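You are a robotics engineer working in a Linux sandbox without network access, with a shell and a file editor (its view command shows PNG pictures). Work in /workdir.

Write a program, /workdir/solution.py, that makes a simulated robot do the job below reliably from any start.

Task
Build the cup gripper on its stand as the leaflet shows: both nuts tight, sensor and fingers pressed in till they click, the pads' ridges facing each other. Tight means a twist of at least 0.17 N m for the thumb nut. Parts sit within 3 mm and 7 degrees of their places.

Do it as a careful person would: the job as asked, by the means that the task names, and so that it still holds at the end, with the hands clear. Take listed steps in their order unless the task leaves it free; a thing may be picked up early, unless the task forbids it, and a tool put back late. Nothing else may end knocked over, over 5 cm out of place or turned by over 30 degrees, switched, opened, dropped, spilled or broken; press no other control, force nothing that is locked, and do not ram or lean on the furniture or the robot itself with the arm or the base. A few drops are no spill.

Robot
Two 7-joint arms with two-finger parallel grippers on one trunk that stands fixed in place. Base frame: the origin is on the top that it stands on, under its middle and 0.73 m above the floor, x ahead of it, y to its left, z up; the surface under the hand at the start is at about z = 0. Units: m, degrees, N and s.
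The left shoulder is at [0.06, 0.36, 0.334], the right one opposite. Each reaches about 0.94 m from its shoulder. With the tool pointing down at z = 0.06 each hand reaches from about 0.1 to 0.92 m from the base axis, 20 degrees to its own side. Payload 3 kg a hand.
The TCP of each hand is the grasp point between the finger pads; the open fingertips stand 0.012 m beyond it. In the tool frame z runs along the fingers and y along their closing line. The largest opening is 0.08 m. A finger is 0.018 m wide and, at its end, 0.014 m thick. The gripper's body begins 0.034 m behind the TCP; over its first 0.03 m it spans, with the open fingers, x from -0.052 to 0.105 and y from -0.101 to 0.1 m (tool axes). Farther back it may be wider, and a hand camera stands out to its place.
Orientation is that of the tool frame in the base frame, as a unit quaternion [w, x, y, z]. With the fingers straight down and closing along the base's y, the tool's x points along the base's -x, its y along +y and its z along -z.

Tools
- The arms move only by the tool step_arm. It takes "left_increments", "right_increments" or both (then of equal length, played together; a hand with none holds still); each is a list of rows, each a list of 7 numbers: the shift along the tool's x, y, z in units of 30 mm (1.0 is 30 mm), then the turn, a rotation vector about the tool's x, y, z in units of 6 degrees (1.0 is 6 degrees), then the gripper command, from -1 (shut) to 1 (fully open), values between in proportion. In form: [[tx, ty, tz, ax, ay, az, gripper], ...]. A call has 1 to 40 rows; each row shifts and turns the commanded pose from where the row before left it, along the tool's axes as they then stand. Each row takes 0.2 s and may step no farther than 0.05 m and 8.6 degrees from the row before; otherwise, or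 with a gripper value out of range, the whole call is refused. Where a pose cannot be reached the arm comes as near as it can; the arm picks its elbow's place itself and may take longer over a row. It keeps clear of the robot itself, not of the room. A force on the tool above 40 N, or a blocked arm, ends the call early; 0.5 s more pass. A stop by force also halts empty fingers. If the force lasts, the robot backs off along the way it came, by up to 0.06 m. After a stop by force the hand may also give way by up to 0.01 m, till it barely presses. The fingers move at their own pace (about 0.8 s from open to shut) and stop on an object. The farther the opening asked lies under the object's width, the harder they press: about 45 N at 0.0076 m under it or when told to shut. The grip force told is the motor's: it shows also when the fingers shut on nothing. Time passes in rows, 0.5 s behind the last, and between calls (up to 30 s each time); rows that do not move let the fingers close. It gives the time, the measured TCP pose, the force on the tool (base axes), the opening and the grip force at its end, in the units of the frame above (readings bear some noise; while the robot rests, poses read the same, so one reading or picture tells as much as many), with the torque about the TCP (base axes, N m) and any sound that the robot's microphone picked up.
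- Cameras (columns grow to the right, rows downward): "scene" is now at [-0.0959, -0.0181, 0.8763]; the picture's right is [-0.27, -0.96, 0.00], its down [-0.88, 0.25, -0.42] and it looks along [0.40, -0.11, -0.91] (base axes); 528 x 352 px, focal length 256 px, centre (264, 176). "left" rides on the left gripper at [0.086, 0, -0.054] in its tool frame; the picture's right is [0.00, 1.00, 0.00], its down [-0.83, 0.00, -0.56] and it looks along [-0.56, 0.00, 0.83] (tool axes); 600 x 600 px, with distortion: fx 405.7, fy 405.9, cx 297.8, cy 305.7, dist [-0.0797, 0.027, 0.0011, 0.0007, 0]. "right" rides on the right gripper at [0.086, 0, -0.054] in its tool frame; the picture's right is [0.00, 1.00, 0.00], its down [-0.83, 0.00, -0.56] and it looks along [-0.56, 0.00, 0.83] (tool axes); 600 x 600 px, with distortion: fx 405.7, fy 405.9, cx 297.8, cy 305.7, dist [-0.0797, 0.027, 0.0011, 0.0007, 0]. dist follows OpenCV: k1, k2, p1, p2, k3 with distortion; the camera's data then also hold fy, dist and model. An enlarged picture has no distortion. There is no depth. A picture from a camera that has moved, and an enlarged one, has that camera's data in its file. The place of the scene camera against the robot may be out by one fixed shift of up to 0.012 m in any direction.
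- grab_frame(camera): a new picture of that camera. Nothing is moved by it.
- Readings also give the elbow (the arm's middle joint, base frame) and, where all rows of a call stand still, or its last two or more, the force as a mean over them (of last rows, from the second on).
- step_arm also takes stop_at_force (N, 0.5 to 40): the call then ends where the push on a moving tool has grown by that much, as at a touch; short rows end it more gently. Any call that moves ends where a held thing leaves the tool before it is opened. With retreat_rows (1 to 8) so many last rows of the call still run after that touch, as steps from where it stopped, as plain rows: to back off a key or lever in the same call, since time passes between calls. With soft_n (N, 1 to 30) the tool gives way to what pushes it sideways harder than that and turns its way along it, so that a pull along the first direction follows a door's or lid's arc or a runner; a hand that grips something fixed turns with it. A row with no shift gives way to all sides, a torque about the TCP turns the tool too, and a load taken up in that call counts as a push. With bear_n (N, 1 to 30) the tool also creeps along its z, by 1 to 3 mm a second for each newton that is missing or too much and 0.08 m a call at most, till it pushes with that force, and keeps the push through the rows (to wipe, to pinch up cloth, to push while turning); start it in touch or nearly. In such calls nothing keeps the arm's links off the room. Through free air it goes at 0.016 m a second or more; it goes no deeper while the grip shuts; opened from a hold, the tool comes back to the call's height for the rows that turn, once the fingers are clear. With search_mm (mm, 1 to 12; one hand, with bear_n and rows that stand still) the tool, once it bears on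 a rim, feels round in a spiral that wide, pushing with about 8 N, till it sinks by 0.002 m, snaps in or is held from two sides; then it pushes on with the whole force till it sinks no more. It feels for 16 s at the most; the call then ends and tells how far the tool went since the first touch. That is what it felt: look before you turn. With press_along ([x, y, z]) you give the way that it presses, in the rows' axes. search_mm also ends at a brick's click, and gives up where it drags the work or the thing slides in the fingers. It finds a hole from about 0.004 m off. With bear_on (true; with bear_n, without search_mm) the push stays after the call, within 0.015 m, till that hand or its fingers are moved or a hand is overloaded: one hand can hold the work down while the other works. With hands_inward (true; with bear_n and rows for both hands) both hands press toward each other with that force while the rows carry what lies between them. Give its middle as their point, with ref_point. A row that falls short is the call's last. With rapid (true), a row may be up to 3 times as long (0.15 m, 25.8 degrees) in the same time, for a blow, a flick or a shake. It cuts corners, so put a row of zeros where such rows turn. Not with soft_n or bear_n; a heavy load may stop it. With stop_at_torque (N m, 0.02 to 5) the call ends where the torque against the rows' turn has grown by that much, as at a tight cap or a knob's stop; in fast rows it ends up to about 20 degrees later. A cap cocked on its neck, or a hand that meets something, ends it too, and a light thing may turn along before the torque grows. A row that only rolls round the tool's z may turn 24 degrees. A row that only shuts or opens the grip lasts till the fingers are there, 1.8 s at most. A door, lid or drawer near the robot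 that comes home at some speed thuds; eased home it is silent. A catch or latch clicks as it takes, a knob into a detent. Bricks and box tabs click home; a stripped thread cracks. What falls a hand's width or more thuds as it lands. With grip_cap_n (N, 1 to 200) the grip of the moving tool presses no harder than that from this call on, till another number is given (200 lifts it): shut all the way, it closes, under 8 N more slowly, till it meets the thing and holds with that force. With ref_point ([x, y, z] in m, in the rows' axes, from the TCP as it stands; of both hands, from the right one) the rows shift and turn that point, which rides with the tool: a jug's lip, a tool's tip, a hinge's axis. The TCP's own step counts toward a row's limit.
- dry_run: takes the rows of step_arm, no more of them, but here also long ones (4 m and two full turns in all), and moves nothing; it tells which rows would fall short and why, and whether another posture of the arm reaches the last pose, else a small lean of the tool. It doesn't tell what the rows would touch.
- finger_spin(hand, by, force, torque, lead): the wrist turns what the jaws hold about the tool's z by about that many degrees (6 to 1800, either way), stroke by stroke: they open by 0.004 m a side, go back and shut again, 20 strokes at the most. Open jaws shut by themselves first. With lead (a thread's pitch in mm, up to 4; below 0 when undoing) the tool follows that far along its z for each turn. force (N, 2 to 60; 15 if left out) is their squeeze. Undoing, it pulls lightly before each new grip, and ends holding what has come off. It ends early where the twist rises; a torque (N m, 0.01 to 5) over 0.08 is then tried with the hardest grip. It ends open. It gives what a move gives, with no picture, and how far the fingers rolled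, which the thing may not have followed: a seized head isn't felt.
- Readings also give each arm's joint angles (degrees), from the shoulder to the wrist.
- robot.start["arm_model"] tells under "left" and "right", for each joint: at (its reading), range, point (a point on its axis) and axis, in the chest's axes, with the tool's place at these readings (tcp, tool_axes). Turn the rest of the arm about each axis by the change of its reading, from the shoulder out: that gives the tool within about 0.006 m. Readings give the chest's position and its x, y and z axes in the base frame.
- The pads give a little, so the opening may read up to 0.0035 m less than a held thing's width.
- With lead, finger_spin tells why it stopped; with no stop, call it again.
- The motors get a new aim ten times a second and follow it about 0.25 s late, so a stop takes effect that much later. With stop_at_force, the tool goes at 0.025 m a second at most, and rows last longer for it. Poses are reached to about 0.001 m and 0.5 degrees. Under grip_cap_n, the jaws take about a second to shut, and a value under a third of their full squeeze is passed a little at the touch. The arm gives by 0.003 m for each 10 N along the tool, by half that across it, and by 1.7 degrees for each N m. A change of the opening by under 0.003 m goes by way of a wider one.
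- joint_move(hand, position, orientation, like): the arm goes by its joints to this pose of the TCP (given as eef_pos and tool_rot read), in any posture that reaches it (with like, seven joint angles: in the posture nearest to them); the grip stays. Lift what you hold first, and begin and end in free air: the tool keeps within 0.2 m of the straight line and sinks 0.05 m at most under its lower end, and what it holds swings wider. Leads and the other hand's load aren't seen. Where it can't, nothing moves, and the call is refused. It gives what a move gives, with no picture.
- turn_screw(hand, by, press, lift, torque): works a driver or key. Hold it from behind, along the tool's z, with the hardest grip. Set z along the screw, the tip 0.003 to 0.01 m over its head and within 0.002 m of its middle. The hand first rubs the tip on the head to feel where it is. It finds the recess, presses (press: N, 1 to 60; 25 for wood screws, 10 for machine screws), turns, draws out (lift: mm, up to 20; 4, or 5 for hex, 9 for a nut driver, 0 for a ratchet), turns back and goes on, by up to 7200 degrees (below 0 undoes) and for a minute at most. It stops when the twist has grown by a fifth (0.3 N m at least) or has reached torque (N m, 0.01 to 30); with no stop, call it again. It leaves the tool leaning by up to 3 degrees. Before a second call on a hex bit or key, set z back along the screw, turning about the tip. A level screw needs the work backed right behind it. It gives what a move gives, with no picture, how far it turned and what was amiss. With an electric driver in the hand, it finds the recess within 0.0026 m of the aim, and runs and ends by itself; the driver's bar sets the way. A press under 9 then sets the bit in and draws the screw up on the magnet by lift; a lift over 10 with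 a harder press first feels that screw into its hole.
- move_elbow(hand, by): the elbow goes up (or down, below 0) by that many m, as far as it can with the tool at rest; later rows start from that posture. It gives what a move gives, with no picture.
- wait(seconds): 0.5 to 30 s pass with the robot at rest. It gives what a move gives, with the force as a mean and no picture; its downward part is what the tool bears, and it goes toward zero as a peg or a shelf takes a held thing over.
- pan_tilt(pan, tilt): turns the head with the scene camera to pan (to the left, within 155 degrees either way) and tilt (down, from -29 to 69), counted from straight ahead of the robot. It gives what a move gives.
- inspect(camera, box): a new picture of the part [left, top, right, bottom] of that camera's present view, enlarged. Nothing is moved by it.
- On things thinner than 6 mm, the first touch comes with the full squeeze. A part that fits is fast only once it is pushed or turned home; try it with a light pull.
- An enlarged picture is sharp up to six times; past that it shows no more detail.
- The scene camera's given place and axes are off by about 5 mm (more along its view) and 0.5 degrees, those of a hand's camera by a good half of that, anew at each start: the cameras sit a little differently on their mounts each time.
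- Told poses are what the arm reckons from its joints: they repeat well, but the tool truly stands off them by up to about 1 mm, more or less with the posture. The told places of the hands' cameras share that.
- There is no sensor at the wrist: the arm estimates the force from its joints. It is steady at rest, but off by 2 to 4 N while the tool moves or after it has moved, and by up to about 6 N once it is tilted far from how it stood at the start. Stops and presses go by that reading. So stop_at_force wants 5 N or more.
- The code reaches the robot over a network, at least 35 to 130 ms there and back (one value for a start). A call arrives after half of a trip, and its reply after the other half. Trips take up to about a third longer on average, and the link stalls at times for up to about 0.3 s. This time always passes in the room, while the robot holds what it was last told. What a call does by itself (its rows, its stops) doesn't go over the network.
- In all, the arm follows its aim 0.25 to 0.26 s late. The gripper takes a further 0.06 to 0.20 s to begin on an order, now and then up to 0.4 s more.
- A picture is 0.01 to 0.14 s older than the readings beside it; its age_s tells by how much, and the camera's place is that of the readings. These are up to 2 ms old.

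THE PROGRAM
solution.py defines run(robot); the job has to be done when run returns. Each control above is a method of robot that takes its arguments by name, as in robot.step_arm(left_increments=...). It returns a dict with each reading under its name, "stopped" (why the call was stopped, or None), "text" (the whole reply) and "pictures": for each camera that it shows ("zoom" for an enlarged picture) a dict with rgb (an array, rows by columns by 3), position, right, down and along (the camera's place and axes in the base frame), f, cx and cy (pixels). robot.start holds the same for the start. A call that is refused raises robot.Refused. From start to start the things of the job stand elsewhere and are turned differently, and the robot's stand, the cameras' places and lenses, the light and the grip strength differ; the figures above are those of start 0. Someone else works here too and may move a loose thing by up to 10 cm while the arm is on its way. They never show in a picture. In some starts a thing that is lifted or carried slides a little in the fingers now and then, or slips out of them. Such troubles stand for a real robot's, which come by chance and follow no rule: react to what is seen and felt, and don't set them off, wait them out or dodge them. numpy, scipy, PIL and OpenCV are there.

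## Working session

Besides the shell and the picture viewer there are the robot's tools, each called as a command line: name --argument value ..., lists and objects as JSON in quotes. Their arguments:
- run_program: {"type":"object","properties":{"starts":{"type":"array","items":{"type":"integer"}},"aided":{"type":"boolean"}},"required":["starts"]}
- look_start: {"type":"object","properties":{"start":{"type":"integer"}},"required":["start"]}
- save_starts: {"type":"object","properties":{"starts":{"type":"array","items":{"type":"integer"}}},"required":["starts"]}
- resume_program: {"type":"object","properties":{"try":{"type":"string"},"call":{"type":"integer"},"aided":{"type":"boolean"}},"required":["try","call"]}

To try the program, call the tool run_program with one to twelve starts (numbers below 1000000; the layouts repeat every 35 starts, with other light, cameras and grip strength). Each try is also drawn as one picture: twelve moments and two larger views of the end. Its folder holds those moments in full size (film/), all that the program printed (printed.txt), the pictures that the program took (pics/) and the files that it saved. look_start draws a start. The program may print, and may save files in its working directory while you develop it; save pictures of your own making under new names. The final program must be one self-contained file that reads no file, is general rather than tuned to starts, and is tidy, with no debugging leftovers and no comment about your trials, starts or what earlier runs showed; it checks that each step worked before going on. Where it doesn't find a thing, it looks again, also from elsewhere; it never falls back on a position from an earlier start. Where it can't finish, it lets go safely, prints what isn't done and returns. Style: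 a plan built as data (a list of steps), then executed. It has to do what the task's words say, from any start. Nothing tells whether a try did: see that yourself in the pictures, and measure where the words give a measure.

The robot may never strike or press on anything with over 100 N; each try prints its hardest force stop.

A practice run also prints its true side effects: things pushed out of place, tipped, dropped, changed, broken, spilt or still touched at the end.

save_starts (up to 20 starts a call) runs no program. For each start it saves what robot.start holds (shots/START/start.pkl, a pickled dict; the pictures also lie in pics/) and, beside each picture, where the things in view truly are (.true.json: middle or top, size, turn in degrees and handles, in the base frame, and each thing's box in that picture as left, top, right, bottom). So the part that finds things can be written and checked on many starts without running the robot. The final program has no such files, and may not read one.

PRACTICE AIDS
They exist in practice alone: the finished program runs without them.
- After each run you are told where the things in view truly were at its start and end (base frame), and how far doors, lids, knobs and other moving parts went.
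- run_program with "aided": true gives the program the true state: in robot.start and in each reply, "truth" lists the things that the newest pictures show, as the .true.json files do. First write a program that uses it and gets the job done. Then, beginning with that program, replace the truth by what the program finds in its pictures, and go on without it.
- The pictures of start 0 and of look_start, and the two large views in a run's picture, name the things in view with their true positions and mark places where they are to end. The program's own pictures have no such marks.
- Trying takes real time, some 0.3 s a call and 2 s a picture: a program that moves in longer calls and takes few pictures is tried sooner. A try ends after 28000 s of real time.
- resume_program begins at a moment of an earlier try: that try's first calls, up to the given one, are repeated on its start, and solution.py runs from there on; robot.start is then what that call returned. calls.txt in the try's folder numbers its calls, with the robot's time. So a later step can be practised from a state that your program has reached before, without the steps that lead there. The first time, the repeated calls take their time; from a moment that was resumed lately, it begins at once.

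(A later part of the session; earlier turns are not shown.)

```bash
cd /workdir; for r in 365 377 378 357 370 354 360 366; do echo == $r; grep -E 'SETBACK|CRASH|end [0-9]|load far|passed its limit|left the tool' runs/034_start$r/log.txt | cut -c1-150; done
```

```text
== 365
 244 SETBACK the fingers did not get round the disc
 442   load far [-0.96 -0.02  2.37  0.1  -0.34  0.08] 0.74
 536    stop right stopped in row 6 (right hand): the held thing left the tool; the commanded pose is now the measured one [ 7.66  7.14  6.22 -0.41  0
 536 SETBACK the right hand was stopped on its way
1472    stop right stopped in row 4 (right hand): the held thing left the tool; the commanded pose is now the measured one [ 0.19  0.16  0.14 -0.07  0
1472 SETBACK the pad did not come up
1577 end 1181
== 377
 416    stop left stopped in row 11 (left hand): the held thing left the tool; the commanded pose is now the measured one [-79.46 -16.38   1.21  -0.63
 416 SETBACK the left hand was stopped on its way
 980 SETBACK the nut slipped out
1279    stop right stopped in row 13 (right hand): the held thing left the tool; the commanded pose is now the measured one [ 50.33 -21.16   7.76   0.
1279 SETBACK the right hand was stopped on its way
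1306 SETBACK no way to take the part was found
1339 SETBACK no way to take the part was found
1374 SETBACK no way to take the part was found
1405 SETBACK no way to take the part was found
1440 SETBACK no way to take the part was found
1471 SETBACK no way to take the part was found
1508 SETBACK no way to take the part was found
1508 SETBACK no sensor is to be seen
1523 end 1122
== 378
 493 SETBACK the slide is not between the fingers
 735    stop left stopped in row 9 (left hand): the held thing left the tool; the commanded pose is now the measured one [ 92.8   44.48  39.1    0.   
 735 SETBACK the left hand was stopped on its way
1014    stop left stopped in row 1 (left hand): the held thing left the tool; the commanded pose is now the measured one [-350.22  -96.01   67.71    0
1014 SETBACK the left hand was stopped on its way
1316 SETBACK no way to take the part was found
1654 SETBACK no way to take the part was found
1775 SETBACK no way to take the part was found
1898 SETBACK no way to take the part was found
2075 SETBACK no way to take the part was found
2322 SETBACK no way to take the part was found
2322 SETBACK no sensor is to be seen
2344 end 1632
== 357
1277 end 1024
== 370
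 518 SETBACK the stop is not between the fingers
1476 end 1152
== 354
1197 end 925
== 360
 653 SETBACK the stop slipped out
 808 SETBACK not lowered
1180 SETBACK the nut slipped out
1303    stop left stopped in row 7 (left hand): the held thing left the tool; the commanded pose is now the measured one [  8.73  17.73  -0.94  -3.99 
1303 SETBACK the left hand was stopped on its way
1440 SETBACK the nut did not come up
1444 SETBACK no nut is to be seen
1444 SETBACK the left hand has no way there
1478 SETBACK the left hand has no way there
1480 end 1011
== 366
 942    stop right stopped in row 6 (right hand): the force on the tool passed its limit at 40 N (the readings are from after the [ -0.3    0.74   0.0
1253 end 955
```

```bash
cd /workdir && wc -l src/* && ls runs | tail -12
```

```text
    19 src/00_head.py
   292 src/10_geometry.py
    67 src/20_parts.py
   157 src/30_vision.py
   272 src/35_detect.py
   114 src/37_locate.py
   298 src/40_arm.py
    46 src/50_room.py
   129 src/55_table.py
   290 src/60_planning.py
   210 src/70_survey.py
   280 src/72_handler.py
   350 src/75_builder.py
    84 src/80_plan.py
    44 src/kin0.py
  2652 total
033_start201
033_start204
033_start213
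033_start218
034_start354
034_start357
034_start360
034_start365
034_start366
034_start370
034_start377
034_start378
```

```bash
cd /workdir && cat src/00* src/10* src/20*
```

```text
"""Builds the cup gripper on its stand.

Lengths are in millimetres and angles in degrees, except in the calls to the robot.
"""
import collections
import contextlib
import functools
import itertools
from dataclasses import dataclass, field

import cv2
import numpy as np
from numpy.linalg import inv, norm
from scipy.ndimage import minimum_filter1d
from scipy.optimize import least_squares
from scipy.spatial import ConvexHull, cKDTree
from scipy.spatial.transform import Rotation

cv2.setNumThreads(1)
# ---------------------------------------------------------------- geometry

def rotation(vector):
    """Rotation matrix of a rotation vector in degrees."""
    return cv2.Rodrigues(np.radians(np.asarray(vector, float)))[0]


def rotation_vector(matrix):
    return Rotation.from_matrix(matrix).as_rotvec(degrees=True)


def frame(position=(0, 0, 0), axes=np.eye(3)):
    result = np.eye(4)
    result[:3, :3], result[:3, 3] = axes, position
    return result


def level(x=0.0, y=0.0, z=0.0, yaw=0.0):
    """An upright frame."""
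    return frame((x, y, z), rotation((0, 0, yaw)))


def twist(values):
    """A frame from a shift and a rotation vector."""
    return frame(values[:3], rotation(values[3:]))


def offset(a, b):
    """The twist that leads from frame a to frame b, in a's axes."""
    step = inv(a) @ b
    return np.r_[step[:3, 3], rotation_vector(step[:3, :3])]


def apply(pose, points):
    return np.asarray(points, float) @ pose[:3, :3].T + pose[:3, 3]


def yaw_of(pose):
    return np.degrees(np.arctan2(pose[1, 0], pose[0, 0]))


def wrap(angle, period=360.0):
    return (angle + period / 2) % period - period / 2


def unit(vectors):
    return vectors / np.maximum(norm(vectors, axis=-1, keepdims=True), 1e-9)


def lifted(pose, height):
    return level(z=height) @ pose


def gap(a, b):
    """Level distance between the origins of two frames."""
    return norm(a[:2, 3] - b[:2, 3])


def near(a, b, distance, angle):
    way = offset(a, b)
    return norm(way[:3]) < distance and norm(way[3:]) < angle


def within(point, bounds):
    return bool(np.all((bounds[0] < point[:2]) & (point[:2] < bounds[1])))


def upright(pose):
    """The pose, set level on the table."""
    return level(*pose[:2, 3], 0, yaw_of(pose))


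def is_tipped(pose):
    return pose[2, 2] < 0.7


def posture(pose):
    """1 for a thing that stands upright, 0 for one on its side and -1 for one that is upside down."""
    return np.digitize(pose[2, 2], (-0.5, 0.9)) - 1


def is_flat(pose):
    """Whether a thing lies level on one of its faces."""
    return abs(pose[2, :3]).max() > 0.9995


def leeway(pose, shift, rise, turn):
    """How far each of a thing's six freedoms may be off. One that lies flat keeps lying as it does."""
    up = abs(pose[2, :3]) > 0.7
    return np.r_[np.where(up, rise, shift), np.where(up, turn, 0)] if is_flat(pose) else np.repeat((shift, 3.0), 3)


def aligning(a, b):
    """The least turn that takes direction a to direction b, as a frame."""
    return frame(axes=Rotation.align_vectors([b], [a])[0].as_matrix())


def rectangle(x0, x1, y0, y1):
    return np.array([(x0, y0), (x1, y0), (x1, y1), (x0, y1)], float)


def circle(radius, x=0.0, y=0.0, corners=32):
    angles = np.linspace(0, 2 * np.pi, corners, endpoint=False)
    return np.c_[x + radius * np.cos(angles), y + radius * np.sin(angles)]


def at_height(points, z):
    return np.c_[points, np.full(len(points), z)]


def walk(outline, spacing):
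    """Points along a closed counter-clockwise outline, with their outward normals."""
    points, normals = [], []
    for a, b in zip(outline, np.roll(outline, -1, axis=0)):
        count = max(1, round(norm(b - a) / spacing))
        points.append(a + np.outer((np.arange(count) + 0.5) / count, b - a))
        normals.append(np.tile(unit(np.array([b[1] - a[1], a[0] - b[0]])), (count, 1)))
    return np.vstack(points), np.vstack(normals)


class Prism:
    """An upright convex solid. Its top edge may have a `bevel`, and its bottom edge a `chamfer`."""

    def __init__(self, outline, bottom, top, bevel=0.0, chamfer=0.0):
        self.outline, self.bottom, self.top = np.array(outline, float), bottom, top
        self.wall = bottom + chamfer, top - bevel
        points, normals = walk(self.outline, np.inf)
        sides = np.c_[at_height(normals, 0), np.sum(points * normals, axis=1)]
        slopes = [(sides + (0, 0, way, way * z)) / np.sqrt(2)
                  for way, z, size in zip((-1, 1), self.wall, (chamfer, bevel)) if size]
        self.planes = np.vstack([sides, [(0, 0, 1, top), (0, 0, -1, -bottom)], *slopes])
        self.corners = np.vstack([at_height(self.outline, bottom), at_height(self.outline, top)])

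    def distance(self, points):
        """How far at least the points lie outside; below zero inside."""
        return np.max(self.planes[:, :3] @ points.T - self.planes[:, 3:], axis=0)

    def hides(self, points, eye):
        """Which of the lines from the points to the eye pass through this solid."""
        outside = self.planes[:, :3] @ points.T - self.planes[:, 3:]
        rate = (self.planes[:, :3] @ eye - self.planes[:, 3])[:, None] - outside + 1e-9
        crossing, leaving = -outside / rate, rate > 0
        return np.where(leaving, 0, crossing).max(axis=0) < np.where(leaving, crossing, 1).min(axis=0)

    def rims(self, spacing):
        """Rows of point, tangent and the normals of the two faces that meet there."""
        points, normals = walk(self.outline, spacing)
        side, up = at_height(normals, 0), np.tile((0, 0, 1.0), (len(points), 1))
        return [np.c_[at_height(points, z), np.cross(up, side), side, unit(way * up + (z != end) * side)]
                for way, z, end in zip((-1, 1), self.wall, (self.bottom, self.top))]

    def heights(self, spacing):
        low, high = self.wall
        count = max(1, round((high - low) / spacing))
        return low + (np.arange(count) + 0.5) / count * (high - low)

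    def edges(self, spacing):
        rows = self.rims(spacing)
        normals = self.planes[:len(self.outline), :3]
        for corner, after, before in zip(self.outline, normals, np.roll(normals, 1, axis=0)):
            if after @ before < 0.6:
                rows.append([(*corner, z, 0, 0, 1, *after, *before) for z in self.heights(spacing)])
        return np.vstack(rows)

    def limbs(self, eye, spacing):
        """Edges that depend on the point of view."""
        return np.zeros((0, 12))


class Cylinder(Prism):
    def __init__(self, radius, bottom, top, bevel=0.0, x=0.0, chamfer=0.0):
        corners = 48 if radius > 20 else 32 if radius > 6 else 16
        super().__init__(circle(radius, x, 0, corners), bottom, top, bevel, chamfer)
        self.radius, self.centre = radius, np.array([x, 0])

    def limbs(self, eye, spacing):
        towards = eye[:2] - self.centre
        if norm(towards) < 2 * self.radius:
            return np.zeros((0, 12))
        rows = []
        for side in (-1, 1):
            angle = np.arctan2(towards[1], towards[0]) + side * np.arccos(self.radius / norm(towards))
            out = np.array([np.cos(angle), np.sin(angle), 0])
            rows += [(*(self.centre + self.radius * out[:2]), z, 0, 0, 1, *out, *out) for z in self.heights(spacing)]
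        return np.array(rows)


def box(half_x, half_y, bottom, top, bevel=0.0, x=0.0, y=0.0, chamfer=0.0):
    return Prism(rectangle(x - half_x, x + half_x, y - half_y, y + half_y), bottom, top, bevel, chamfer)


class Body:
    """Solids that belong together."""

    def __init__(self, solids):
        self.solids = solids
        self.corners = np.vstack([solid.corners for solid in solids])
        self.low, self.high = self.corners.min(axis=0), self.corners.max(axis=0)
        self.middle = (self.low + self.high) / 2
        self.radius = norm(self.corners - self.middle, axis=1).max()
        self.planes = np.vstack([solid.planes for solid in solids])
        self.first_planes = np.cumsum([0] + [len(solid.planes) for solid in solids[:-1]])

    def distance(self, points):
        outside = points @ self.planes[:, :3].T - self.planes[:, 3]
        return np.maximum.reduceat(outside, self.first_planes, axis=1).min(axis=1)

    def holds(self, points):
        return self.distance(points) < 0

    def hides(self, points, eye):
        aside = self.middle - eye
        result = aside @ aside - np.maximum(unit(points - eye) @ aside, 0) ** 2 < self.radius ** 2
        if result.any():
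            result[result] = np.any([solid.hides(points[result], eye) for solid in self.solids], axis=0)
        return result


def lowest(body, pose):
    return (body.corners @ pose[2, :3]).min() + pose[2, 3]


def hidden(points, eye, screens):
    """Which points lie behind any of the (body, pose) pairs."""
    result = np.zeros(len(points), bool)
    for body, pose in screens:
        back = inv(pose)
        result |= body.hides(apply(back, points), apply(back, eye))
    return result


class Shape(Body):
    """A body that is known by its edges. The mouths of its holes are given as (outline, height)."""

    def __init__(self, solids, holes=(), spacing=2.0):
        super().__init__(solids)
        self.holes, self.spacing = holes, spacing
        rows = np.vstack([solid.edges(spacing) for solid in solids])
        point, first, second = rows[:, :3], rows[:, 6:9], rows[:, 9:]
        filled = sum(self.holds(point + 0.1 * way).astype(int)
                     for way in (first + second, first - 1.3 * second, second - 1.3 * first))
        rows = [rows[filled % 2 == 0]]
        for outline, z in holes:
            points, normals = walk(outline, spacing)
            up = np.tile((0, 0, 1.0), (len(points), 1))
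            out = up if z > self.low[2] else -up
            sunk = self.holds(at_height(points, z) + 0.2 * out)
            tangents = np.cross(up, at_height(normals, 0))
            rows.append(np.c_[at_height(points, z), tangents, out * (1 + 4 * sunk)[:, None], out])
        self.fixed_edges = np.vstack(rows)
        self.cloud = self.surface(max(spacing, 2.5))

    def edges(self, eye):
        """Points and tangents of the edges that show from the eye."""
        rows = np.vstack([self.fixed_edges] + [solid.limbs(eye, self.spacing) for solid in self.solids])
        shown = ~self.hides(rows[:, :3] + 0.15 * (rows[:, 6:9] + rows[:, 9:]), eye)
        return rows[shown, :3], rows[shown, 3:6]

    def tops(self, spacing):
        """Points on the faces that look up."""
        xs, ys = (np.arange(self.low[i] + spacing / 2, self.high[i], spacing) for i in (0, 1))
        grid = np.stack(np.meshgrid(xs, ys), axis=-1).reshape(-1, 2)
        found = []
        for solid in self.solids:
            points = at_height(grid, solid.top + 0.1)
            found.append(points[(solid.distance(points - (0, 0, 0.2)) < 0) & ~self.holds(points)])
        found = np.vstack(found)
        for outline, z in self.holes:
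            found = found[Prism(outline, z - 1, z + 1).distance(found) > 0]
        return found

    def surface(self, spacing):
        """Points all over the sides and tops, for keeping clear of them."""
        walls = [at_height(np.vstack([solid.outline, walk(solid.outline, spacing)[0]]), z) for solid in self.solids
                 for z in np.linspace(solid.bottom, solid.top, 2 + int((solid.top - solid.bottom) / (2 * spacing)))]
        return np.vstack(walls + [self.tops(2 * spacing)])


class Group:
    """(shape, pose) pairs that are seen as one shape."""

    def __init__(self, members):
        self.members = members
        self.corners = np.vstack([apply(pose, shape.corners) for shape, pose in members])
        self.middle = (self.corners.min(axis=0) + self.corners.max(axis=0)) / 2

    def edges(self, eye):
        found = [(shape.edges(apply(inv(pose), eye)), pose) for shape, pose in self.members]
        points = np.vstack([apply(pose, points) for (points, _), pose in found])
        tangents = np.vstack([tangents @ pose[:3, :3].T for (_, tangents), pose in found])
        shown = ~hidden(points + 0.8 * unit(eye - points), eye, self.members)
        return points[shown], tangents[shown]
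# ------------------------------------------------------------------- parts

EDGE_CONTRAST = 0.06
PLATE = 8.0
PEDESTAL = 28.0
ROD = 20.0
ROD_TIP = 115.0
THREAD_PITCH = 1.0


def rod_holes(radius, z):
    return [(circle(radius, x, corners=20), z) for x in (-ROD, ROD)]


def rounded(half_x, half_y, radius):
    arc = circle(radius, corners=16)
    return np.vstack([np.roll(arc, -4 * i, axis=0)[:5] + (sx * (half_x - radius), sy * (half_y - radius))
                      for i, (sx, sy) in enumerate(((1, 1), (-1, 1), (-1, -1), (1, -1)))])


def teeth(count, outline, bottom, top):
    return [Prism(outline @ rotation((0, 0, 360 * i / count))[:2, :2], bottom, top) for i in range(count)]


SHAPES = dict(
    stand=Shape([box(69.7, 54.7, 0, PLATE, 0.9), Cylinder(24, PLATE, 20), Cylinder(31, 20, PEDESTAL, 0.8)]
                + [Cylinder(2.85, PEDESTAL, ROD_TIP, 1, x) for x in (-ROD, ROD)],
                [(circle(4.15, x, y, 16), 8.8) for x in (-58, 58) for y in (-43, 43)], 3),
    disc=Shape([Cylinder(29, 0.3, 11.7)], rod_holes(3.55, 11.7)),
    ring=Shape([Cylinder(29, 0.3, 9.8)], rod_holes(3.55, 9.8) + [(circle(11.05), 9.8)]),
    motor=Shape([Cylinder(29, 0.3, 29.8), Cylinder(3, 29.8, 48, 1)], rod_holes(3.5, 29.8)),
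    rail=Shape([box(82, 26, 0, 8)] + [box(83, 3.1, 8, 19, 1.3, y=y) for y in (-22.9, 22.9)]
               + [box(2, 19.8, 8, 19, 1.3, x) for x in (-81, 81)] + [box(4.2, 8.1, 8, 18.1, x=x) for x in (-28.9, 28.9)]
               + [box(6.3, 4.6, 8, 19, 1.3, x, y) for x in (-72.7, 72.7) for y in (-15.2, 15.2)],
               rod_holes(3.5, 8) + [(circle(3.5, corners=20), 8)], 3),
    pinion=Shape([Cylinder(8.1, 0, 10, 0.4)] + teeth(16, rectangle(7.5, 9.1, -0.68, 0.68), 0.4, 9.5),
                 [(circle(3.2, corners=20), 9.2), (circle(4, corners=20), 10)], 1.5),
    slide=Shape([box(12, 19.2, 0, 22, 1.5, chamfer=0.8), Prism(rectangle(12, 80.2, -19.2, -9.3), 0, 9.6, chamfer=0.3)],
                [(rectangle(-5.25, 5.25, -11.25, 11.25), 22)]),
    stop=Shape([box(6, 10.2, 0, 22, 0.3, chamfer=1)], spacing=1.5),
    cover=Shape([Prism(rounded(32, 26, 3), 0, 10)], rod_holes(3.7, 10) + [(circle(5, corners=20), 10)]),
    nut=Shape([Cylinder(6, 0, 4.4), Cylinder(11.55, 4.4, 16, 0.4, chamfer=1)],
              [(circle(3.7, corners=20), z) for z in (0, 16)], 1.5),
    sensor=Shape([Cylinder(4.3, 0, 7.5, chamfer=1), Cylinder(7, 7.5, 31, 1)], [(circle(4, corners=20), 31)], 1.5),
    finger=Shape([box(4, 10, 0, 14), box(6.9, 14, 14, 30, 0.5, chamfer=1), box(4, 11, 30, 72, 1.2)]),
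    pad=Shape([box(8.5, 15.5, 0, 34, 0.5, chamfer=1),
               Prism([(8.5, 3), (15, 12.5), (15, 15.5), (8.5, 15.5)], 0, 34),
               Prism([(8.5, -3), (8.5, -15.5), (15, -15.5), (15, -12.5)], 0, 34)],
              [(rectangle(-4.7, 4.7, -11.7, 11.7), 0)], 1.5),
    holder=Shape([box(85, 28, 0, 12, 0.5)] + [box(8, 14.5, 12, 24, 0.8, x) for x in (-62, 62)]
                 + [Cylinder(8, 12, 18)], spacing=4),
    leaflet=Shape([Prism([(-96, 0), (96, 0), (0, 265)], -210, 210)], spacing=8),
    notebook=Shape([box(77, 105, 0, 13)], spacing=6),
)
PAD_MOUTH = Shape([box(4.7, 11.7, -0.1, 0)], spacing=1.5)


def trunk(left_shoulder, right_shoulder):
    """The robot's mast and the feet and shoulders of its arms. A shoulder is slim on the side that its arm works on."""
    solids = [Prism(circle(60, -18, 0, 12), 0, 120), box(45, 26, 120, 600, x=-15)]
    for y, radius in ((360, left_shoulder), (-360, right_shoulder)):
        solids += [box(85, 98, 0, 60, x=-15, y=y), Prism(circle(76, 60, y, 12), 0, 190),
                   Prism(circle(radius, 60, y, 12), 190, 420)]
    return Shape(solids, spacing=12)


TRUNK = dict(left=trunk(80, 125), right=trunk(125, 80))
```

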